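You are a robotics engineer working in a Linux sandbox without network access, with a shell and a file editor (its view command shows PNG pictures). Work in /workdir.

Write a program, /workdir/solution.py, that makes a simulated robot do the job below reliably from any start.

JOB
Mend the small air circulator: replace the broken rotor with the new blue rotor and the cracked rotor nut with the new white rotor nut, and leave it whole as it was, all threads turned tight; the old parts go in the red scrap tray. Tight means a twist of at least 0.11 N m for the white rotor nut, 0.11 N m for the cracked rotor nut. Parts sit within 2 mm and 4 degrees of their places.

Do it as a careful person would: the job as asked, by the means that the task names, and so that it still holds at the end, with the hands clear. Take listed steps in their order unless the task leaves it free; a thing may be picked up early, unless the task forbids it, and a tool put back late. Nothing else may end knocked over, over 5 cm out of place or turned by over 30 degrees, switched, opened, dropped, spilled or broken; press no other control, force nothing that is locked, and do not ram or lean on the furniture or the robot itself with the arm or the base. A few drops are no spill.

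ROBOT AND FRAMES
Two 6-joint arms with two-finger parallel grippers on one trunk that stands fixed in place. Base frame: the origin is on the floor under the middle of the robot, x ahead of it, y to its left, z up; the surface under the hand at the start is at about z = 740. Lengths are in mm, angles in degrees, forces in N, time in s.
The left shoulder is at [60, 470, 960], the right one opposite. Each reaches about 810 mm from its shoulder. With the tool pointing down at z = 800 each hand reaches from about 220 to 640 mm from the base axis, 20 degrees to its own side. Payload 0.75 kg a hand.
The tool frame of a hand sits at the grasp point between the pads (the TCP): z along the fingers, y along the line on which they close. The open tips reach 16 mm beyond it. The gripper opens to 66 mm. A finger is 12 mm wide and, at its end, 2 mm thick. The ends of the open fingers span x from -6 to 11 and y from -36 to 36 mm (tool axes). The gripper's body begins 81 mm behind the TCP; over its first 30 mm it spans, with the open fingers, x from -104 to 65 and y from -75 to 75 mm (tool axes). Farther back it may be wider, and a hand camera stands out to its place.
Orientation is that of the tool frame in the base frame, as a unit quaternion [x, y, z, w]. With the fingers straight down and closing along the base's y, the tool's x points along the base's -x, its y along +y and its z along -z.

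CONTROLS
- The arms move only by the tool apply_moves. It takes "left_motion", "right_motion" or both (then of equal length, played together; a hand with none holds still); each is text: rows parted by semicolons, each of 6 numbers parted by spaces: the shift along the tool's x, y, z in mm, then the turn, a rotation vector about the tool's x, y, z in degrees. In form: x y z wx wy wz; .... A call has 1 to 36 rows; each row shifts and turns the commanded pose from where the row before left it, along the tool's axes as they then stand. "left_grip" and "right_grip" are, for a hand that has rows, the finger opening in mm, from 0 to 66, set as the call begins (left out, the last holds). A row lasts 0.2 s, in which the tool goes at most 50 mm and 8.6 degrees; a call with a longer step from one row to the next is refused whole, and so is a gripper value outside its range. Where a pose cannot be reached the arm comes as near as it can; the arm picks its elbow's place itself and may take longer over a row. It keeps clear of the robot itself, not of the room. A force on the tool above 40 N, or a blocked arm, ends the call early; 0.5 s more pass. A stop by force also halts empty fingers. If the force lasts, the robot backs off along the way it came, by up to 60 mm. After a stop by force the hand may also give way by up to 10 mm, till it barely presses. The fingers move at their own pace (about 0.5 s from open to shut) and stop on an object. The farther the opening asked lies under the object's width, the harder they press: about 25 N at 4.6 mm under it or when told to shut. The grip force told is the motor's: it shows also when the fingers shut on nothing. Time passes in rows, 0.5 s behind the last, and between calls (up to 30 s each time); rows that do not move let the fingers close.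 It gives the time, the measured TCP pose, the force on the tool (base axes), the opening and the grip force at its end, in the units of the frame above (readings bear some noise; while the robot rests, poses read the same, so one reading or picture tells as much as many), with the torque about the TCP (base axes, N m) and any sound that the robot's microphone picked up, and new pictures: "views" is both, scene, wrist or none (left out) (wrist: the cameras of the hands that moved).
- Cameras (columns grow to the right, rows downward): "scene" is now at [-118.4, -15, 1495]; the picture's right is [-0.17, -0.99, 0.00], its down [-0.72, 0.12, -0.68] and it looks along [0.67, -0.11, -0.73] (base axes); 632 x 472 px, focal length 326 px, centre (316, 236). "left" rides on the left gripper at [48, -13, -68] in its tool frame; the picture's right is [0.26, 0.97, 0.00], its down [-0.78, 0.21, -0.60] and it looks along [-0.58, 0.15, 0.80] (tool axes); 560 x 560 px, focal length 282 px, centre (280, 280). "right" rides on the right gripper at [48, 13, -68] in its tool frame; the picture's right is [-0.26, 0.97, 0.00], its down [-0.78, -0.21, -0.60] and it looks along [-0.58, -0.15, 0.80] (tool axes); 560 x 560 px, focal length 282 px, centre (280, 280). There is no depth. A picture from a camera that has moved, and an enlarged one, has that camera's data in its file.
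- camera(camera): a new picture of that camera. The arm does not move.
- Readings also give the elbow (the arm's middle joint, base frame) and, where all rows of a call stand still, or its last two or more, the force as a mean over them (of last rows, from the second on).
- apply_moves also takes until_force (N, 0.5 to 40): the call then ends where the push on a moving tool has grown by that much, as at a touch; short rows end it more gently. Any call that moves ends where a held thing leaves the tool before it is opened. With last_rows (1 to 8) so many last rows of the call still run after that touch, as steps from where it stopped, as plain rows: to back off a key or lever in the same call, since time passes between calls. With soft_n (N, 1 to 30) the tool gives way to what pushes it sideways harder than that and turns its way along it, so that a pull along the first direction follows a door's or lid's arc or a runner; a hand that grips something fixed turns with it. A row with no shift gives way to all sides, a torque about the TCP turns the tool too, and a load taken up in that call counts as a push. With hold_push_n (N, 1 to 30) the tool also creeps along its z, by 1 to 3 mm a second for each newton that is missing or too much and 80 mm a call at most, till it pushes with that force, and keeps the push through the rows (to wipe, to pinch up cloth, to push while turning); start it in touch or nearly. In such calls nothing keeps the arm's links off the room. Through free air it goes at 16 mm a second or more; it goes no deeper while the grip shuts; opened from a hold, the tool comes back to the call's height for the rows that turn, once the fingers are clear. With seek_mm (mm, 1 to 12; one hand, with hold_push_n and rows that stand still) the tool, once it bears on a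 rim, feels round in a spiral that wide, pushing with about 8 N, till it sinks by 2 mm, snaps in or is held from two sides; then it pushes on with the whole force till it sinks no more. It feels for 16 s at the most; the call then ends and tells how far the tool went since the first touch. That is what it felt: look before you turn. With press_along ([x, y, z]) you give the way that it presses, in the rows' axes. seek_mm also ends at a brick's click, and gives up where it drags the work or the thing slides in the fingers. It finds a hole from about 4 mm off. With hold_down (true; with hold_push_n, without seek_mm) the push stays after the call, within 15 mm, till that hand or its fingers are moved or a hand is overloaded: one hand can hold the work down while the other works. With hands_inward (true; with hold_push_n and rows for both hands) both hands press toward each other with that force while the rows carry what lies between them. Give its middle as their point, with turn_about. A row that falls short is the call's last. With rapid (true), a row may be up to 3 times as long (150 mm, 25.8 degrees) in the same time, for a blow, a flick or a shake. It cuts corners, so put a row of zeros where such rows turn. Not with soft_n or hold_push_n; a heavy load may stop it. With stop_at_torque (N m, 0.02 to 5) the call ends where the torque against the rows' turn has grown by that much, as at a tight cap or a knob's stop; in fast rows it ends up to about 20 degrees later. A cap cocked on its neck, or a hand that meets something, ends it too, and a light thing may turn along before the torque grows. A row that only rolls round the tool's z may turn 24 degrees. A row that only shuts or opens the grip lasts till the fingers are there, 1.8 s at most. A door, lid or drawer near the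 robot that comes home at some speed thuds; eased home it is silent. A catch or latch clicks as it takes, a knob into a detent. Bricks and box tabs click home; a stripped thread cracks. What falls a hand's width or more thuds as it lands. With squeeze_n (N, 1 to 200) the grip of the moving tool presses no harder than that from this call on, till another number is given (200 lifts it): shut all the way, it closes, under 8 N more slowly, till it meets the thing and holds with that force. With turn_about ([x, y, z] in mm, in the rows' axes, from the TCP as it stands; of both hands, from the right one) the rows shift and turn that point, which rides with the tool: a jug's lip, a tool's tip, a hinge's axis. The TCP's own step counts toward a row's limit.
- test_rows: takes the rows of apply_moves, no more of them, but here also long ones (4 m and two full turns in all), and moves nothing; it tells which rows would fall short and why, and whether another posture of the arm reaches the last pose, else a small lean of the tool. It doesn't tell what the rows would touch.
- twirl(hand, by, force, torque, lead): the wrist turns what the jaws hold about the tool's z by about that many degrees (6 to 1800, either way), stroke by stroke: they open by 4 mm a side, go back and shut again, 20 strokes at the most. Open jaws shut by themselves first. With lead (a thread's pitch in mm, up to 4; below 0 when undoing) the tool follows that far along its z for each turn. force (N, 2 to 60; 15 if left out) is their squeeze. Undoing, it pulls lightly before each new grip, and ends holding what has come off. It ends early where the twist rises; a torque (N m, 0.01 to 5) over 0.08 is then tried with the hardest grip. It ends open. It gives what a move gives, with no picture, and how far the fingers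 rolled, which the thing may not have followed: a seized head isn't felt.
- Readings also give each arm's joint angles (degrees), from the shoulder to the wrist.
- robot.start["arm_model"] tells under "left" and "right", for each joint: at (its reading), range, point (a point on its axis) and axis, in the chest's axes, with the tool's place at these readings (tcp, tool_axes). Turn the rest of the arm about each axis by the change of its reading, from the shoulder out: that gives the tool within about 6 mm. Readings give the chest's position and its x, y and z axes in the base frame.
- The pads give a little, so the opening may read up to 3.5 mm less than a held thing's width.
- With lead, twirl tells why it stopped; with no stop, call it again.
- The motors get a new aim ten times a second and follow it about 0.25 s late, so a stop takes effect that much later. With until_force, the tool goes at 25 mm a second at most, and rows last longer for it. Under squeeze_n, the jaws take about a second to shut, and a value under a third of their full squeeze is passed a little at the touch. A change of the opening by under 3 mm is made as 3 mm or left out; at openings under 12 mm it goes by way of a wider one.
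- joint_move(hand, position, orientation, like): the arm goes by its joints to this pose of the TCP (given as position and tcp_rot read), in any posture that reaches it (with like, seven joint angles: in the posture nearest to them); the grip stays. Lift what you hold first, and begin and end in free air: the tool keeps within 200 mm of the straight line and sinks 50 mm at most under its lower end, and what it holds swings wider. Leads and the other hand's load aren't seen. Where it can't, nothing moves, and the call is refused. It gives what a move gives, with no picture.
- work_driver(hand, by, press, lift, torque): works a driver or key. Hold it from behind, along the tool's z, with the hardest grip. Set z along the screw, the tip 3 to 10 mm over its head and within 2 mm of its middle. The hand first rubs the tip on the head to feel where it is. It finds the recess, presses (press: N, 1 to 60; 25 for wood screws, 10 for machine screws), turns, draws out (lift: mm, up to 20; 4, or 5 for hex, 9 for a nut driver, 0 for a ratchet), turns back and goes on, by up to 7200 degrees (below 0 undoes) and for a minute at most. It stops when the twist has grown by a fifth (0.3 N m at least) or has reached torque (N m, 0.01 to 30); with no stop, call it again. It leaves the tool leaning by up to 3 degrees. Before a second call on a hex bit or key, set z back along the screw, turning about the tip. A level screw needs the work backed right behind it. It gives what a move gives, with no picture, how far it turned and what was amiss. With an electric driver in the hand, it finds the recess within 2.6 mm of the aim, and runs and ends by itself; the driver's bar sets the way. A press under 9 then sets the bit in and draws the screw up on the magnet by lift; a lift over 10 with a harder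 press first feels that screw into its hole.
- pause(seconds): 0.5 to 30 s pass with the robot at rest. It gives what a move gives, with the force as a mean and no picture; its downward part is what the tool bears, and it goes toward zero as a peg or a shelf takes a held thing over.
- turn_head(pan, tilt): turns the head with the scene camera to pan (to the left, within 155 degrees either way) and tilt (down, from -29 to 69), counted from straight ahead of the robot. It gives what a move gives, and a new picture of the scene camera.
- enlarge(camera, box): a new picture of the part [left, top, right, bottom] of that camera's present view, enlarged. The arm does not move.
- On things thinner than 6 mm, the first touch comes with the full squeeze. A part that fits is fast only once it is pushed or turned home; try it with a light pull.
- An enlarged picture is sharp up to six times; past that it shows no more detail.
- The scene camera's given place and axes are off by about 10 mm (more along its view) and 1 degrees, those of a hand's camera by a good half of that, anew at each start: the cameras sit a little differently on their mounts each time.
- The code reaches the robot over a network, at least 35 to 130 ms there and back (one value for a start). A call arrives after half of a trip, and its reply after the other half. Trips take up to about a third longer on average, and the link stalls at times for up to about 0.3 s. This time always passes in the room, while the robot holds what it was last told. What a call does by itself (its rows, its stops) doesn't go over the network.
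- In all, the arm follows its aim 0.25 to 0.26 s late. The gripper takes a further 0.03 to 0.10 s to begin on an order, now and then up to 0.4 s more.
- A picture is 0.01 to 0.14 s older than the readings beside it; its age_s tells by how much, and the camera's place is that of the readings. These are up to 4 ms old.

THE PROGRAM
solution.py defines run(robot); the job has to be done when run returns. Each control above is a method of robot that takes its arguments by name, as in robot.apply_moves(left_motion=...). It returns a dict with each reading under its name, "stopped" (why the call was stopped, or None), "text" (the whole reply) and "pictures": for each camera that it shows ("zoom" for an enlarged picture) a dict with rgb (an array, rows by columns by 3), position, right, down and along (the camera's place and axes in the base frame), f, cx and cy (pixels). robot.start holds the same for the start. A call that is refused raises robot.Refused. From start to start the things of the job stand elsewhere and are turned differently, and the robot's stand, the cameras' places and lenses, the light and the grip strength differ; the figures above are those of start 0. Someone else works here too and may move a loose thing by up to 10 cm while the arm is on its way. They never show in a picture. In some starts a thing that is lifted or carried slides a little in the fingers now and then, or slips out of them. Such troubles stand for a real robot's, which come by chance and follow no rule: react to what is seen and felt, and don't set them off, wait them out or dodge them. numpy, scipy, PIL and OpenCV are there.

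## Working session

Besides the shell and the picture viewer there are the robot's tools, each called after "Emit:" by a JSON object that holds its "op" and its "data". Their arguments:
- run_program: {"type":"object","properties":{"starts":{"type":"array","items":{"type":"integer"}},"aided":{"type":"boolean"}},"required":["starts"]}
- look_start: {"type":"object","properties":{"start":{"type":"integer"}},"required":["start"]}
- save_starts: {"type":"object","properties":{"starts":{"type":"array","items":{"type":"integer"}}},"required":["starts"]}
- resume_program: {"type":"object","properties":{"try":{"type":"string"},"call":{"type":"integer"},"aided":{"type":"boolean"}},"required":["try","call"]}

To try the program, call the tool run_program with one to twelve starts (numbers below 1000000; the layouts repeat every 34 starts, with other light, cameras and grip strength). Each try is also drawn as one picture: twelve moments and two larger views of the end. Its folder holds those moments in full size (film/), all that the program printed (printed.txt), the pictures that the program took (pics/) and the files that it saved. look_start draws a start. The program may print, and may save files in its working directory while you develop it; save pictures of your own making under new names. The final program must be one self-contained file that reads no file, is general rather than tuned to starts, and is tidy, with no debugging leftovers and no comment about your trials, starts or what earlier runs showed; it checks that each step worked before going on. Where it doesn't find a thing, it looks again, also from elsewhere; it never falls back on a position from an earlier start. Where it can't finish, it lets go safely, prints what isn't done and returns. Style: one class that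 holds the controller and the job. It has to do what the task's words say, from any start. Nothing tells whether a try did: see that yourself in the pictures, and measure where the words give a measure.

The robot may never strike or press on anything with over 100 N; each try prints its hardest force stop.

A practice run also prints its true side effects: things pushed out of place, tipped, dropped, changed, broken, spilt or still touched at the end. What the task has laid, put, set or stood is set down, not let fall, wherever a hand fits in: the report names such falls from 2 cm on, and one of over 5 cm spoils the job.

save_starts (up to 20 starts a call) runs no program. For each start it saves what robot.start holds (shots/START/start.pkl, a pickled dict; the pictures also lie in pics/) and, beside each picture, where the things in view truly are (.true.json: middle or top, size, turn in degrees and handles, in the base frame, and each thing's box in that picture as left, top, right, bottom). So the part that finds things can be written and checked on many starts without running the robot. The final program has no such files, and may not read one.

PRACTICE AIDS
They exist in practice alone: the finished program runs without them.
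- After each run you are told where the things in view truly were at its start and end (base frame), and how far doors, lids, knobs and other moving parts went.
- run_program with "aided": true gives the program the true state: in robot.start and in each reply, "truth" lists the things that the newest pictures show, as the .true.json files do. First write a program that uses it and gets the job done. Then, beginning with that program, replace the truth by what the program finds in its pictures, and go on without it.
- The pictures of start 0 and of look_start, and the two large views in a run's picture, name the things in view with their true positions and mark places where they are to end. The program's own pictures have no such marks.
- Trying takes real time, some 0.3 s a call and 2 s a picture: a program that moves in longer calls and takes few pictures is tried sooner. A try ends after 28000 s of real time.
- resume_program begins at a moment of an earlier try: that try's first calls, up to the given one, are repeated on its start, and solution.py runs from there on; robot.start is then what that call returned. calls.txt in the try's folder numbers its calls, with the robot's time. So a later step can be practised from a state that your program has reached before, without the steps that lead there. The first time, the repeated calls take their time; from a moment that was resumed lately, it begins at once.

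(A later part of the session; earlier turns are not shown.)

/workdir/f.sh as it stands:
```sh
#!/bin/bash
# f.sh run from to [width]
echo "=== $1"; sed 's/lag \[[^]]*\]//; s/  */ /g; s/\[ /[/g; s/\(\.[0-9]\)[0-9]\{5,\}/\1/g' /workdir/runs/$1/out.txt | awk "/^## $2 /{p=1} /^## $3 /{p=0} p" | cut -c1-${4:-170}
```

```bash
cd /workdir; g(){ ./f.sh $1 $2 $3 ${4:-150} | grep -vE "loc fan|== dump|settle|loc guard|NOLOC" | sed 's/creep \[[^]]*\]/cr/; s/: [0-9./ -]* \([0-9.]*\/[0-9.-]*\) \[/: ..\1 [/; s/F \[[^]]*\]//'; }; g 062_start7 1 2 | head -14; g 062_start4 1 2 | head -40; g 062_start1 1 2 | head -72
```

```text
=== 062_start7
## 1 taking off the guard
 61 approach right guard pin hd 0 lean 0 roll 0
 81 lower [-1.6 -92.8 114.4] to 106.0/8: ..108.8/10.0 [-0.7 -92.1]
 SOUND 82 pop
 shut 82 pt [-0.8 -92.1 108.6]  Mz -0.06 gap 14.9
 82 lower [-0.8 -92.1 108.6] to 110.3/3: [-0.8 -92.1]
 letgo 84 pt [0.4 -92.2 108.9]  Mz -0.02 gap 28.8 fan [0, 0, 0] y0 t0 | guard [0, 1, 94] y0 t0 | guard pin [0, 92, 93] y0 t0 [0, -92, 9
 86 approach right guard hd 47 lean 6 roll -34
 shut 94 pt [-0.6 -0.3 133. ]  Mz -0.10 gap 40.3
 SOUND 95 pop
 tw 95 70 p0.0 [0.7 -0.8 42.8] Mz -0.34 j6 -0.75 
 SETBACK 110 []
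While taking off the guard: the fan isn't seen where it should be.
=== 062_start4
## 1 taking off the guard
 61 approach right guard pin hd 0 lean 0 roll 0
 76 lower [1.6 -91.9 115.9] to 106.0/8: ..108.9/9.0 [3.2 -91.4]
 SOUND 77 pop
 shut 77 pt [3.1 -91.9 108.8]  Mz 0.00 gap 15.0
 77 lower [3.1 -91.9 108.8] to 110.4/3: [3.1 -91.9]
 letgo 79 pt [3.8 -92.3 110.8]  Mz -0.03 gap 29.1 fan [0, 0, 0] y0 t0 | guard [0, -1, 94] y0 t0 | guard pin [0, 92, 93] y0 t0 [0, -92, 9
 81 approach right guard pin hd 0 lean 0 roll 0
 96 lower [-1.1 91.6 114.9] to 106.0/8: ..108.7/10.9 [-1.2 91.7]
 SOUND 97 pop
 shut 97 pt [-1.5 91.6 108.3]  Mz -0.03 gap 15.0
 97 lower [-1.5 91.6 108.3] to 110.2/3: [-1.5 91.6]
 SOUND 99 snap
 letgo 99 pt [-1.9 94.8 108.8]  Mz -0.01 gap 28.2 fan [0, 0, 0] y0 t0 | guard [0, 0, 94] y0 t0 | guard pin [0, 92, 93] y2 t0
 101 approach right guard pin hd 0 lean 0 roll 0
 118 lower [-0.4 92.1 115.3] to 106.0/12: ..108.7/15.3 [-0.4 91.8]
 SOUND 119 pop
 shut 119 pt [-0.4 91.4 108.7]  Mz -0.01 gap 14.4
 119 lower [-0.4 91.4 108.7] to 110.2/3: [-0.4 91.4]
 SOUND 121 snap
 letgo 121 pt [-1.2 91.8 109.4]  Mz -0.03 gap 28.3 fan [0, 0, 0] y0 t0 | guard [0, -1, 94] y0 t0 | guard pin [0, 92, 93] y2 t0
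 123 approach right guard pin hd 0 lean 0 roll 0
 141 lower [1.1 92.9 118.2] to 106.0/10: ..108.3/10.0 [2.6 93.8]
 shut 142 pt [2.9 92.9 108.1]  Mz -0.01 gap 14.9
 143 cr 0 err [0.4 -1.4 -4. ] Fz 0.5
 144 cr -2 err [0.5 -1.5 -3.6] Fz 0.3
 145 cr -4 err [1.3 -1.1 -3.8] Fz -5.1
 145 lower [3.9 92.7 108.5] to 109.8/3: [3.9 92.7]
 letgo 147 pt [2.3 93.7 110.1]  Mz -0.01 gap 29.0 fan [0, 1, 0] y-1 t0 | guard [0, 0, 94] y-1 t0 | guard pin [2, 93, 93] y2 t0
 149 approach right guard pin hd -0 lean 0 roll 0
 166 lower [3.8 94.2 116.7] to 106.0/16: ..108.7/17.4 [3.9 94.5]
 shut 167 pt [4.1 93.7 108.6]  Mz -0.05 gap 15.0
 168 cr 0 err [0.3 -1.5 -3.4] Fz -6.3
 SOUND 169 pop
 169 cr -2 err [1.4 2.5 4.9] Fz -1.4
 173 lower [5.3 96.9 117.6] to 110.2/3: ..115.8/4.7 [5.5 97. ]
Traceback (most recent call last):
 File "solution.py", line 1791, in run
 main(s)
=== 062_start1
## 1 taking off the guard
 61 approach right guard pin hd 0 lean 0 roll 0
 76 lower [1. -90.7 115. ] to 106.0/8: ..108.7/10.2 [1.4 -90.6]
 SOUND 77 pop
 shut 77 pt [1.3 -91. 108.6]  Mz -0.06 gap 15.0
 77 lower [1.3 -91. 108.6] to 110.2/3: [1.3 -91. ]
 letgo 79 pt [1.7 -91.9 109. ]  Mz 0.00 gap 28.8 fan [0, 0, 0] y0 t0 | guard [0, 1, 94] y0 t0 | guard pin [0, 92, 93] y0 t0 [0, -92, 
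 81 approach right guard hd 47 lean 0 roll -13
 shut 93 pt [-0.7 0.3 132.8]  Mz -0.03 gap 40.0
 tw 94 27 p0.0 [1.9 -2.1 38.6] Mz -0.6 j6 -1.15 
 100 approach right guard pin hd 24 lean 0 roll 0
 113 lower [-35.7 83.4 113.3] to 106.0/8: ..108.9/10.7 [-36.3 83. ]
 shut 114 pt [-35.9 82.5 108.6]  Mz 0.03 gap 15.0
 115 cr 0 err [0.3 -0.6 -4.3] Fz -0.3
 115 lower [-36. 82.4 108.6] to 110.4/3: [-36. 82.4]
 letgo 117 pt [-37.9 83.1 109.5]  Mz -0.04 gap 29.0 fan [2, -1, 0] y25 t0 | guard [2, -2, 94] y25 t0 | guard pin [-36, 82, 93] y25 t0 [
 119 approach right guard pin hd 25 lean 0 roll 0
 136 lower [-36.4 82.7 114.2] to 106.0/12: ..108.9/14.2 [-36.3 81.8]
 SOUND 137 pop
 shut 137 pt [-36.8 82.6 108.5]  Mz -0.05 gap 15.0
 137 lower [-36.8 82.6 108.5] to 110.4/3: [-36.8 82.6]
 SOUND 139 snap
 letgo 139 pt [-39.2 84.8 108.9]  Mz 0.02 gap 29.0 fan [2, -2, 0] y24 t0 | guard [3, -2, 94] y24 t0 | guard pin [-35, 82, 93] y34 t0 [4
 141 approach right guard pin hd 24 lean 0 roll 0
 160 lower [-34.6 82. 113.5] to 106.0/10: ..108.7/11.9 [-35.6 82.2]
 shut 161 pt [-35.4 81.9 108.8]  Mz 0.02 gap 14.8
 162 cr 0 err [0. -0.3 -4. ] Fz -3.2
 163 cr -2 err [-0.7 -0.7 -3.8] Fz -5.8
 164 cr -4 err [-0.1 -1. -3.1] Fz -6.0
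 164 lower [-35.8 81.1 109.5] to 110.2/3: [-35.8 81.1]
 letgo 166 pt [-42. 85.7 109.9]  Mz 0.07 gap 28.5 fan [1, -2, 0] y26 t0 | guard [1, -2, 94] y26 t0 | guard pin [-39, 80, 94] y36 t0
 168 approach right guard pin hd 24 lean 0 roll 0
 SETBACK 172 []
While taking off the guard: the fan isn't seen where it should be.
 181 approach right guard pin hd 24 lean 0 roll 0
 202 lower [-36.4 89.4 119.7] to 106.0/8: ..108.9/10.3 [-37. 88.9]
 shut 203 pt [-37.4 89.5 108.5]  Mz 0.01 gap 14.8
 204 cr 0 err [-1.5 0. -4.3] Fz -5.2
 204 lower [-38.4 88.9 108.6] to 110.4/3: [-38.4 88.9]
 letgo 206 pt [-41. 89.8 109.2]  Mz -0.03 gap 28.8 fan [-1, 4, 0] y25 t0 | guard [0, 4, 94] y25 t0 | guard pin [-39, 88, 93] y35 t0
 208 approach right guard pin hd 24 lean 0 roll 0
 226 lower [-39.4 86.8 112.9] to 106.0/12: ..108.7/16.6 [-39.4 87.1]
 shut 227 pt [-39.3 87.2 108.9]  Mz -0.06 gap 14.8
 228 cr 0 err [-1.4 -0.3 -3.9] Fz 0.2
 228 lower [-40.8 86.7 108.8] to 110.2/3: [-40.8 86.7]
 letgo 230 pt [-46.4 90.9 109.5]  Mz -0.02 gap 28.5 fan [-2, 3, 0] y26 t0 | guard [-3, 3, 94] y27 t0 | guard pin [-43, 85, 93] y36 t0
 232 approach right guard pin hd 25 lean 0 roll 0
 SETBACK 236 []
While taking off the guard: the fan isn't seen where it should be.
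 245 approach right guard pin hd 26 lean 0 roll 0
 263 lower [-44. 95.4 110.6] to 106.0/8: ..109.0/13.1 [-43.5 96.3]
 SOUND 264 pop
 shut 264 pt [-43.2 95.2 108.5]  Mz -0.04 gap 14.8
 264 lower [-43.2 95.2 108.5] to 110.5/3: [-43.2 95.2]
 SOUND 266 snap
 letgo 266 pt [-46.8 100.1 109.2]  Mz 0.05 gap 28.5 fan [-4, 12, 0] y25 t0 | guard [-4, 12, 94] y26 t0 | guard pin [-44, 95, 93] y37 t0
 268 approach right guard pin hd 26 lean 0 roll 0
 284 lower [-42.7 96.4 117.6] to 106.0/12: ..108.6/12.9 [-41.7 97. ]
 SOUND 285 pop
 shut 285 pt [-41.3 96.5 108.5]  Mz -0.04 gap 14.8
 285 lower [-41.3 96.5 108.5] to 110.1/3: [-41.3 96.5]
 SOUND 287 snap
 letgo 287 pt [-41.5 98.8 109.1]  Mz 0.00 gap 28.8 fan [-5, 12, 0] y25 t0 | guard [-4, 11, 94] y25 t0 | guard pin [-44, 95, 93] y36 t0
 289 approach right guard pin hd 25 lean 0 roll 0
 307 lower [-42.2 97.6 113.6] to 106.0/10: ..108.4/9.7 [-41.5 98.4]
 shut 308 pt [-41.1 97.6 108.2]  Mz 0.01 gap 14.5
 SOUND 309 pop
 309 cr 0 err [0.7 -1.1 -2. ] Fz -2.8
 309 lower [-40.9 97.3 110.4] to 109.9/3: [-40.9 97.3]
 letgo 311 pt [-40.4 99.3 114.6]  Mz -0.05 gap 28.5 fan [-5, 12, 0] y25 t0 | guard [-5, 12, 94] y25 t0 | guard pin [-44, 95, 94] y37
 313 approach right guard hd 25 lean 0 roll 0
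```

```bash
cd /workdir && ls && wc -l src/* && cat src/head.py && cat src/motion.py
```

```text
__pycache__
dev
f.sh
mk.sh
mont.py
old
pics
runs
shots
show.sh
solution.py
src
src_v1
src_v2
src_v3
src_v4
start0
sum.sh
  231 src/head.py
  536 src/job.py
  296 src/motion.py
  286 src/parts.py
  320 src/vision.py
 1669 total
"""Mend the small air circulator: exchange its rotor and rotor nut, and close it again.

Places are given in the work frame: its origin is on the parts board under the fan's
shaft, its axes run along the board's edges. Each arm is calibrated against the fan
with its own camera, and every part is measured in the hand before it is fitted.
"""
from contextlib import suppress
from functools import partial
from types import SimpleNamespace

import cv2
import numpy as np
from numpy.linalg import inv, norm
from scipy.spatial.transform import Rotation

# The arms: the six joints in use, their friction and sag (degrees) and stiffness (N mm / degree).
JOINTS = [0, 1, 3, 4, 5, 6]
FRICTION = np.array([0.25, 0.55, 0.55, 0.1, 0.15, 0.25])
SAG = np.array([0, -0.92, -0.6, 0, 0, 0])
SAG_PER_REACH = np.array([0, -0.0027, -0.0005, 0, 0, 0])
STIFFNESS = np.array([750, 4600, 3950, 180, 650, 180])
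# Calibration: the camera on the hand (6), the joint offsets (6) and the arm's mount (6).
FIT_SPREAD = np.array([6, 6, 6, 0.7, 0.7, 0.7, 1, 1, 1, 3, 3, 3, 18, 18, 8, 1, 1, 1])
VIEW_NOISE = np.array([0.2, 0.2, 0.2, 0.06, 0.06, 0.06])
BOARD_HEIGHT = 749
HOVER = 35
UP = np.array([0.0, 0.0, 1.0])

# Colours, as weights on the white-balanced red, green and blue, and on the redness regardless of shade.
WHITE = np.array([1, 1, 1, 0]) / 3
DARK = -WHITE
ORANGE = np.array([1.0, 0, -1, 0])
BLUE = -ORANGE
TEAL = np.array([-1.0, 1, 0, 0])
YELLOW = np.array([0, 1.0, -1, 0])
RED = np.array([0, 0, 0, 1.0])
ANY = np.zeros(4)

# The hand, in the tool's frame: one finger's edges and hull (from its pad), and corners of the body.
FINGER_EDGES = np.array([[[8.35, 1.18, 15.88], [13.77, 11.19, -9.43]],
                         [[5.95, 0.35, 16.42], [-1.98, 0.12, 15.69]],
                         [[-1.5, 0.16, 15.85], [-15.85, 3.72, -27.81]]])
FINGER_HULL = np.array([[-3, -0.3, 17.5], [9.5, -0.3, 17.5], [10, 4, 17.5], [-24, 4, -50], [27, 6, -50],
                        [27, 55, -45], [-24, 55, -45]])
FINGER_CORNERS = np.array([[11, 3, 16], [-6, 3, 16], [14, 12, -10], [20, 25, -35], [-18, 25, -35]])
BODY_CORNERS = np.array([[x, y, -81] for x in (-30, -10, 10, 30) for y in (35, 55, 75)]
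                        + [[x, y, -81] for x in (-65, -85, -106) for y in (8, 25)])
CAMERA_CORNERS = np.array([[x, y, z] for x in (-11, 11) for y in (-11, 11) for z in (0, -18)])

# The work place. Bulk is given as upright cylinders: x, y, radius, top.
BOARD = np.array([[-183.8, -308.8], [143.8, 438.8]])
HOLDERS = np.array([[-130.0, -185, 0], [-130, -245, 0]])
TRAY, TRAY_FLOOR = (129, 80), 4
GUARD_REST = np.array([-20.0, -420, -9])
LUGS = np.array([[0.0, -92, 0], [0, 92, 0]])
FAN_BULK = np.array([[0, 0, 83, 101], [0, -92, 12, 108], [0, 92, 12, 108], [-90, 0, 12, 85], [90, 0, 12, 85]])

THREAD_PITCH, THREAD_LENGTH, TIGHT = 1.0, 6.1, 0.11
STROKE = 135

# Outlooks for calibrating: the place looked at, heading from the arm's bearing, lean, distance.
RIGHT_OUTLOOKS = [(60 * UP, 0, 20, 200), (60 * UP, 70, 20, 150), (60 * UP, -70, 20, 150),
                  (136 * UP, -70, 5, 55), (136 * UP, 70, 5, 55), (136 * UP, 0, 30, 55),
                  (HOLDERS[1], 0, 5, 55), (HOLDERS[1], 70, 0, 55), (HOLDERS[1], -70, 0, 55)]
LEFT_OUTLOOKS = [(np.array([-60, 100, 60.0]), 0, 20, 200), (60 * UP, 0, 35, 200), (np.array([-60, 100, 60.0]), 40, 15, 150),
                 (136 * UP, 0, 45, 60)]

# Turned parts, as (radius, height) over their foot, and the corners of one rotor blade.
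PIN = [(1.56, 0), (2.82, 2.1), (2.82, 11), (7, 11), (7, 21.3), (8.5, 21.3), (8.5, 23), (5, 24.5)]
NUT = [(12.6, 0), (12.6, 12.9), (10, 16.3), (4, 17.8)]
BLADE = np.array([[u, v, 9.1 + 0.33 * v] for u, v in
                  [(24, -10.1), (46.3, -18.6), (60, -10.75), (62.5, 7.7), (51, 22.3), (24, 12.2)]])


def frame(position=(0, 0, 0), rotation=np.eye(3)):
    pose = np.eye(4)
    pose[:3, :3] = rotation
    pose[:3, 3] = position
    return pose


def spin(degrees):
    return cv2.Rodrigues(np.radians(np.asarray(degrees, float)))[0]


def nudge(step):
    """The pose for a shift in mm and a rotation vector in degrees."""
    return frame(step[:3], spin(step[3:6]))


def step_of(pose):
    return np.r_[pose[:3, 3], Rotation.from_matrix(pose[:3, :3]).as_rotvec(degrees=True)]


def carry(pose, points):
    return np.asarray(points, float) @ pose[:3, :3].T + pose[:3, 3]


def bearing(vector):
    return np.degrees(np.arctan2(vector[1], vector[0]))


def along(heading):
    return np.array([np.cos(np.radians(heading)), np.sin(np.radians(heading)), 0])


def aim(position, heading, lean=0):
    """A tool pose with the fingers down, leaning and looking toward the heading."""
    return frame(position, spin([0, 0, heading]) @ spin([0, -lean, 0]) @ np.diag([-1.0, 1, -1]))


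def shifted(pose, shift):
    return frame(shift) @ pose


def upright(place, turn=0):
    return frame(place, spin(turn * UP))


def turn_of(pose):
    return bearing(pose[:3, 0])


def wrapped(angle):
    return (angle + 180) % 360 - 180


def mirrored(points):
    return np.vstack([points, points * [1, -1, 1]])


def slopes(function, x):
    """The value of a function and its numerical Jacobian."""
    value = function(x)
    return value, np.array([(function(x + 1e-3 * unit) - value) / 1e-3 for unit in np.eye(len(x))]).T


def contrast(inner, outer, colours):
    """By how much the inner samples have more of these colours; for ANY, by how much they differ at all."""
    change = inner - outer
    return np.where(colours.any(-1), (change * colours).sum(-1), norm(change * (1.7 * WHITE + 1.5 * RED), axis=-1))


# An outline has one row for each edge point: place, tangent, outward direction, colour inside.
def ring(centre, radius, colour, count=32):
    angles = np.arange(count) * 2 * np.pi / count
    out = np.c_[np.cos(angles), np.sin(angles), np.zeros(count)]
    return np.c_[centre + radius * out, np.cross(UP, out), out, np.tile(colour, (count, 1))]


def edge(start, end, out, colour, count):
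    start, end = np.asarray(start, float), np.asarray(end, float)
    places = start + np.outer((np.arange(count) + 0.5) / count, end - start)
    return np.c_[places, np.tile(np.r_[(end - start) / norm(end - start), out, colour], (count, 1))]


def rectangle(centre, halves, colour, count):
    rows = []
    for k in range(4):
        out = along(90 * k)
        middle, side = centre + out * halves[k % 2], np.cross(UP, out) * halves[1 - k % 2] * 0.82
        rows.append(edge(middle - side, middle + side, out, colour, count))
    return np.vstack(rows)


def placed(pose, outline):
    rotation = pose[:3, :3].T
    return np.c_[carry(pose, outline[:, :3]), outline[:, 3:6] @ rotation, outline[:, 6:9] @ rotation, outline[:, 9:]]


def far_side(outline, eye):
    return outline[((outline[:, :3] - eye) * outline[:, 6:9]).sum(1) > 0]


def silhouette(profile, colour, eye):
    """The outline of an upright turned part as seen from the eye."""
    profile = np.array(profile, float)
    rows = [ring(UP * height, radius, colour, int(16 + 2 * radius)) for radius, height in profile]
    for (r0, z0), (r1, z1) in zip(profile, profile[1:]):
        cosine = (r0 + (r1 - r0) * (eye[2] - z0) / max(z1 - z0, 1e-3)) / max(norm(eye[:2]), 1e-3)
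        for side in (1, -1) if z1 - z0 > 2 and abs(cosine) < 0.98 else ():
            out = along(bearing(eye) + side * np.degrees(np.arccos(cosine)))
            rows.append(edge(out * r0 + UP * z0, out * r1 + UP * z1, out, colour, int(z1 - z0)))
    rows = np.vstack(rows)
    heights = np.union1d(profile[:, 1], np.arange(profile[0, 1], profile[-1, 1], 0.5))
    rays = rows[:, :3] - eye
    crossings = eye[:2] + rays[:, None, :2] * ((heights - eye[2]) / rays[:, 2:])[..., None]
    return rows[(norm(crossings, axis=2) > np.interp(heights, profile[:, 1], profile[:, 0]) - 0.03).all(1)]


def rotor_outline(colour, eye):
    """Five blades, less what the hub hides of them, and the bore."""
    blade = np.vstack([edge(a, b, np.cross(b - a, UP) / norm(b - a), colour, int(norm(b - a) / 3.5))
                       for a, b in zip(BLADE, BLADE[1:])])
    rows = np.vstack([placed(upright(0, 72 * k), blade) for k in range(5)])
    rays = rows[:, :3] - eye
    rows = rows[norm(eye[:2] + rays[:, :2] * (28 - eye[2]) / rays[:, 2:], axis=1) > 19]
    return np.vstack([rows, ring(28 * UP, 3.05, DARK - 0.5 * colour, 24)])


def rim_outline(height, bore, reach=101):
    """The outer edge of the fan's or the guard's rim, with the ends and holes of both lugs."""
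    rim = ring(height * UP, 82, WHITE, 120)
    rows = [rim[np.abs(rim[:, 0]) > 14]]
    for lug in LUGS:
        end = lug * reach / 92 + height * UP
        rows += [ring(lug + height * UP, bore, DARK, 20), edge(end - [7, 0, 0], end + [7, 0, 0], lug / 92, WHITE, 5)]
    return np.vstack(rows)


def tray_outline(eye):
    return rectangle(14 * UP, TRAY, RED, 20)


class Setback(Exception):
    """A step of the job did not work."""


class Mender:
    """The controller of both arms, and the job."""

    def __init__(self, robot):
        self.robot = robot
        self.now = robot.start
        self.origin = np.array([0.0, 0.0, BOARD_HEIGHT])
        self.arms = [self.make_arm("left", 1), self.make_arm("right", -1)]
        self.left, self.right = self.arms
        self.greys, self.head_error, self.twists = {}, np.eye(4), []
        self.stop = ""
        self.make_parts()

    # ------------------------------------------------------------------ kinematics

    def make_arm(self, name, side):
        model = self.now["arm_model"][name]
        axes, points = np.array(model["axis"])[JOINTS], np.array(model["point"])[JOINTS]
        shoulder = np.r_[points[0, :2], points[1, 2]]
        tool_axes = Rotation.from_matrix(np.transpose(model["tool_axes"])).as_matrix()
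        lens = Rotation.from_euler("ZYX", [90 - side * 14.87, 0, -36.62], degrees=True).as_matrix()
        arm = SimpleNamespace(
            name=name, side=side, at=np.array(model["at"])[JOINTS], limits=np.array(model["range"])[JOINTS],
            axes=axes / norm(axes, axis=1)[:, None], points=points - shoulder,
            shoulder=shoulder + np.round(self.now["chest position"]),
            tool=frame(model["tcp"] - shoulder, tool_axes), lens=frame([47.7, -side * 13.5, -68.4], lens),
            fit=np.zeros(18), doubt=np.diag(FIT_SPREAD ** 2), views=[], sag=SAG.copy(), friction=FRICTION.copy(),
            wound=0, held=None, in_step=False)
        self.read_arm(arm)
        arm.command = self.aim_for(arm, arm.q)
        return arm

    @staticmethod
    def forward(arm, q, jacobian=False):
        """The tool's pose from the shoulder; on request also its change for each degree of a joint."""
        pose, axes, points = np.eye(4), [], []
        for axis, point, turn in zip(arm.axes, arm.points, q - arm.at):
            axes.append(pose[:3, :3] @ axis)
            points.append(carry(pose, point))
            rotation = spin(axis * turn)
            pose = pose @ frame(point - rotation @ point, rotation)
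        pose = pose @ arm.tool
        if jacobian:
            return pose, np.vstack([np.radians(np.cross(axes, pose[:3, 3] - points)).T, np.transpose(axes)])
        return pose

    def inverse(self, arm, goal, q):
        for _ in range(40):
            pose, jacobian = self.forward(arm, q, True)
            error = np.r_[goal[:3, 3] - pose[:3, 3], step_of(goal @ inv(pose))[3:]]
            change = np.linalg.solve(jacobian, error)
            largest = np.abs(change).max()
            q = q + change * min(1, 15 / (largest + 1e-9))
            q[2] = max(q[2], 12)
            if largest < 0.01:
                return q
        return None

    def read_arm(self, arm):
        """Take the joints from the last reply; the tool's position refines their rounded readings."""
        angles = np.array(self.now[arm.name + "_joint angles"])[JOINTS]
        pose, jacobian = self.forward(arm, angles, True)
        miss = self.now[arm.name + "_position"] - arm.shoulder - pose[:3, 3]
        arm.q = angles + jacobian[:3].T @ np.linalg.solve(jacobian[:3] @ jacobian[:3].T + 3 * np.eye(3), miss)
        arm.gap = self.now[arm.name + "_finger_gap"]

    def mount(self, arm, fit=None):
        return frame(arm.shoulder - self.origin) @ nudge((arm.fit if fit is None else fit)[12:])

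    def tool(self, arm, q=None, fit=None):
        """Where the tool truly is, in the work frame."""
        q, fit = arm.q if q is None else q, arm.fit if fit is None else fit
        return self.mount(arm, fit) @ self.forward(arm, q + fit[6:12])

    @staticmethod
    def lens(arm, fit):
        return shifted(arm.lens, fit[:3]) @ frame(rotation=spin(fit[3:6]))

    def other(self, arm):
        return self.left if arm is self.right else self.right

    def azimuth(self, arm, place):
        return bearing(place - self.mount(arm)[:3, 3])

    def joints_for(self, arm, pose, spare=0):
        """The joint angles that put the tool at this pose, or None where the arm can't reach so far beyond it."""
        goal = inv(self.mount(arm)) @ pose
        wrist = carry(goal, [0, 0, -200])
        if not 190 + spare < norm(wrist) < 596 - spare:
            return None
        q = np.array([bearing(wrist) * arm.axes[0, 2], 15, 80, 0, 70, 0])
        q[5] = bearing(self.forward(arm, q)[:3, :3].T @ goal[:3, 0]) * np.sign(arm.axes[5] @ arm.tool[:3, 2])
        q = self.inverse(arm, goal, q)
        if q is None:
            return None
        q = q - arm.fit[6:12]
        return q if (q > arm.limits[:, 0] + 4).all() and (q < arm.limits[:, 1] - 4).all() else None

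    # ------------------------------------------------------------------ moving

    def call(self, control, **arguments):
        try:
            reply = getattr(self.robot, control)(**arguments)
        except self.robot.Refused as refusal:
            raise Setback("the robot refused a call (%s)" % refusal)
        if "left_position" in reply:
            self.now = reply
            for arm in self.arms:
                self.read_arm(arm)
        for sound in (reply.get("heard") or "").split(", "):
            if sound in ("pop", "snap"):
                self.hear_catch(sound == "snap")
        return reply

    def hear_catch(self, latched):
        """A pin's catch was heard: that of the pin at the right hand, else it is unknown which."""
        near = [pin for pin in self.pins if norm((self.seat_of(pin) - self.tool(self.right)[:3, 3])[:2]) < 30]
        for pin in near or [pin for pin in self.pins if pin.latched != latched]:
            pin.latched = latched if near else None

    def aim_for(self, arm, q):
        """The command under which the soft joints would rest at these angles, friction aside."""
        return q + arm.sag + SAG_PER_REACH * (norm(self.forward(arm, q)[:2, 3]) - 450)

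    def at_ease(self, arm):
        """The command that neither presses nor moves a joint; the present one where that is near enough."""
        present, neutral = arm.command - arm.wound, self.aim_for(arm, arm.q)
        return np.where(np.abs(present - neutral) < [0.08, 0.15, 0.25, 0.4, 0.15, 0.4], present, neutral)

    def play(self, arm, commands, grip=None, **options):
        """Command these joint angles, one a row. Tells whether all rows ran."""
        if grip is not None:
            options[arm.name + "_grip"] = float(grip)
        for first in range(0, len(commands), 36):
            batch = commands[first:first + 36]
            poses = [self.forward(arm, q) for q in [arm.command, *batch]]
            rows = [" ".join("%.3f" % v for v in step_of(inv(a) @ b)) for a, b in zip(poses, poses[1:])]
            stopped = self.call("apply_moves", **{arm.name + "_motion": ";".join(rows)}, **options)["stopped"]
            arm.command, self.stop = batch[-1], stopped or ""
            if stopped:
                arm.command, arm.wound, arm.in_step = arm.q, 0, False
            if arm.held and (arm.gap < arm.held.width - 4 or "left the tool" in self.stop):
                self.lose(arm)
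            if stopped:
                return False
        return True

    def regain_command(self, arm):
        """Rows only add up, and a stop loses their count; in free air, command an absolute pose again."""
        if not arm.in_step or not arm.held:
            pose = shifted(self.forward(arm, arm.command), arm.shoulder)
            with suppress(Setback):
                self.call("joint_move", hand=arm.name, position=pose[:3, 3].tolist(),
                          orientation=Rotation.from_matrix(pose[:3, :3]).as_quat().tolist(),
                          like=list(self.now[arm.name + "_joint angles"]))
                arm.in_step = True

    def move(self, arm, pose, pace=22, free=True, **options):
        """Go straight to the pose, leading each joint by its sag and friction. Pace is in mm a row."""
        goal = self.joints_for(arm, pose)
        if goal is None:
            raise Setback("the %s arm can't reach a place it needs" % arm.name)
        start, end = self.forward(arm, arm.q)[:3, 3], self.forward(arm, goal)[:3, 3]
        length, turn = norm(end - start), np.abs(goal - arm.q).max()
        count = int(max(2, np.sqrt(length * 12 / pace), length / pace, turn / 4) + 0.99)
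        path = [arm.q]
        for share in (1 - np.cos(np.pi * np.arange(1, count + 1) / count)) / 2:
            blend = arm.q + share * (goal - arm.q)
            q = self.inverse(arm, frame(start + share * (end - start), self.forward(arm, blend)[:3, :3]), blend)
            path.append(blend if q is None else q)
        return self.follow(arm, path, free, **options)

    def follow(self, arm, path, free=False, wound=0, **options):
        """Run through these joint angles. In free air, learn the arm's sag from where it ends."""
        lead = np.clip(arm.command - arm.wound - self.aim_for(arm, arm.q), -arm.friction, arm.friction)
        commands, arm.wound = [], wound
        for before, q in zip(path, path[1:]):
            lead = np.clip(lead + 8 * (q - before), -arm.friction, arm.friction)
            commands.append(self.aim_for(arm, q) + lead + wound)
        if not self.play(arm, self.spaced(arm, commands, 3 if options.get("rapid") else 1), **options):
            return False
        if free and arm.in_step:
            sure = np.abs(lead) >= arm.friction
            arm.sag = arm.sag + 0.6 * sure * np.clip(path[-1] - arm.q, -0.8, 0.8) * [0, 1, 1, 0, 0, 0]
        return True

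    def spaced(self, arm, commands, haste=1):
        """Put in further rows wherever a step would be too long for one, and two in which the arm comes to rest."""
        rows, last = [], arm.command
        for q in commands:
            step = step_of(inv(self.forward(arm, last)) @ self.forward(arm, q))
            rows.extend(np.linspace(last, q, int(max(norm(step[:3]) / 42, norm(step[3:]) / 7.5) / haste) + 2)[1:])
            last = q
        return rows + [last, last]

    def travel(self, arm, pose, **options):
        """Rise to a safe height, cross over, and come down to the pose."""
        here = self.tool(arm)
        height = (140 if self.guard.state == "fitted" else 118) + 22 + (arm.held.grip + 16 if arm.held else 16)
        if norm((pose - here)[:2, 3]) < 25 and abs(wrapped(turn_of(pose) - turn_of(here))) < 20:
            height = min(height, max(here[2, 3], pose[2, 3]))
        if here[2, 3] < height - 8:
            self.move(arm, self.raised(arm, here, height), free=False)
        self.regain_command(arm)
        stops = [self.raised(arm, pose, height), pose] if pose[2, 3] < height - 8 else [pose]
        if not all(self.move(arm, stop, **options) for stop in stops):
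            raise Setback("the %s arm was stopped on its way" % arm.name)

    def rise(self, arm, distance, **options):
        here = self.tool(arm)
        self.move(arm, self.raised(arm, here, here[2, 3] + distance), free=False, **options)

    def raised(self, arm, pose, height):
        """The pose brought to this height, leaning outward as far as the reach needs."""
        place = np.r_[pose[:2, 3], height]
        hinge = along(self.azimuth(arm, place) - 90)
        for lean in range(0, 41, 2):
            high = frame(place, spin(hinge * lean) @ pose[:3, :3])
            if self.joints_for(arm, high, 4) is not None:
                break
        return high

    def levers(self, arm, point):
        """How far a point on the tool goes for a degree of each joint."""
        pose, jacobian = self.forward(arm, arm.q + arm.fit[6:12], True)
        swing = np.radians(np.cross(jacobian[3:].T, pose[:3, :3] @ point)).T
        return self.mount(arm)[:3, :3] @ (jacobian[:3] + swing)

    def winding(self, arm, point, push):
        """How far each joint's command must lead for the point to push down with this force."""
        return -push * np.degrees(self.levers(arm, point)[2]) / STIFFNESS

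    def creep(self, arm, point, goal, push=0):
        """One fine step of a point on the tool, by waist, shoulder and wrist alone.

        The other joints stay stuck in their friction, so they add no error. Gives the change asked of each joint.
        """
        change = np.zeros(6)
        used = [0, 1, 4]
        change[used] = np.linalg.solve(self.levers(arm, point)[:, used], goal - carry(self.tool(arm), point))
        change *= np.abs(change) > [0.025, 0.06, 1, 1, 0.08, 1]
        command = np.where(change, self.aim_for(arm, arm.q + change) + np.sign(change) * arm.friction, self.at_ease(arm))
        arm.wound = self.winding(arm, point, push)
        self.play(arm, self.spaced(arm, [command + arm.wound]))
        return change

    def slant(self, arm, point):
        """The way that a point on the tool goes as the shoulder alone lifts it by a millimetre."""
        lever = self.levers(arm, point)[:, 1]
        return lever / lever[2]

    def settle(self, arm, point, goal, slack=0.6, tries=10):
        """Bring a point on the tool to the goal in free air, learning what it takes to move each joint either way.

        A small miss in height is left, if the shoulder alone would lead from there to the goal. Gives the miss.
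        """
        for attempt in range(tries + 1):
            miss = carry(self.tool(arm), point) - goal
            left = self.slant(arm, point) * miss[2] * (abs(miss[2]) < 1.4)
            if norm(miss - left) < slack or attempt == tries:
                return miss
            before = arm.q
            asked = self.creep(arm, point, goal + left)
            way, drift = np.sign(asked), (arm.q - before)[2]
            short = way * (before + asked - arm.q)
            short = np.clip(np.where(short > 0.8 * np.abs(asked), np.maximum(short, 0.1), short), -0.5, 0.5)
            arm.sag = arm.sag + 0.35 * short * way
            arm.sag[2] -= (drift + 0.3 * FRICTION[2] * np.sign(drift)) * (abs(drift) > 0.08)
            arm.friction = np.clip(arm.friction + 0.35 * short * [1, 0, 0, 0, 1, 0], FRICTION / 2, FRICTION + 0.3)

    def lower(self, arm, point, level, force, way=UP):
        """Lower a point on the tool to this level in short steps, unless it bears with this force first.

        The shoulder makes each step, and the wrist keeps to the way. Gives the height reached.
        """
        push, idle = 0, 1.5
        start = place = carry(self.tool(arm), point)
        for _ in range(24):
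            step = min(place[2] - level, 2)
            if step < 0.6 or push > force + 4:
                break
            self.creep(arm, point, start + (place - start)[2] * way - step * self.slant(arm, point), push)
            before, place = place, carry(self.tool(arm), point)
            short, borne = step - (before - place)[2], self.now[arm.name + "_wrist_force"][2]
            if short < 0.3 * step:
                idle = min(idle, borne)
            elif short > 0.6 * step and borne > idle + force:
                break
            push += 0.7 * short * max(1, force / 6 * (short > 0))
        return place[2]

    def rock(self, arm, angle):
        """Roll the hand to and fro while it bears on."""
        shares = np.sin(np.linspace(0, 2 * np.pi, 13))
        self.play(arm, [arm.command + np.eye(6)[5] * angle * share for share in shares[1:]])

    def set_grip(self, arm, opening, **options):
        self.play(arm, [arm.command], grip=opening, **options)

    def relax(self, arm):
        """Stop pressing: command the pose that the arm has."""
        command, arm.wound = self.at_ease(arm), 0
        self.play(arm, self.spaced(arm, [command]))

    def park(self, arm):
        pose = aim(arm.shoulder - self.origin + [260, 0, 30], 0)
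        if norm((self.tool(arm) - pose)[:3, 3]) > 40:
            self.travel(arm, pose)
```

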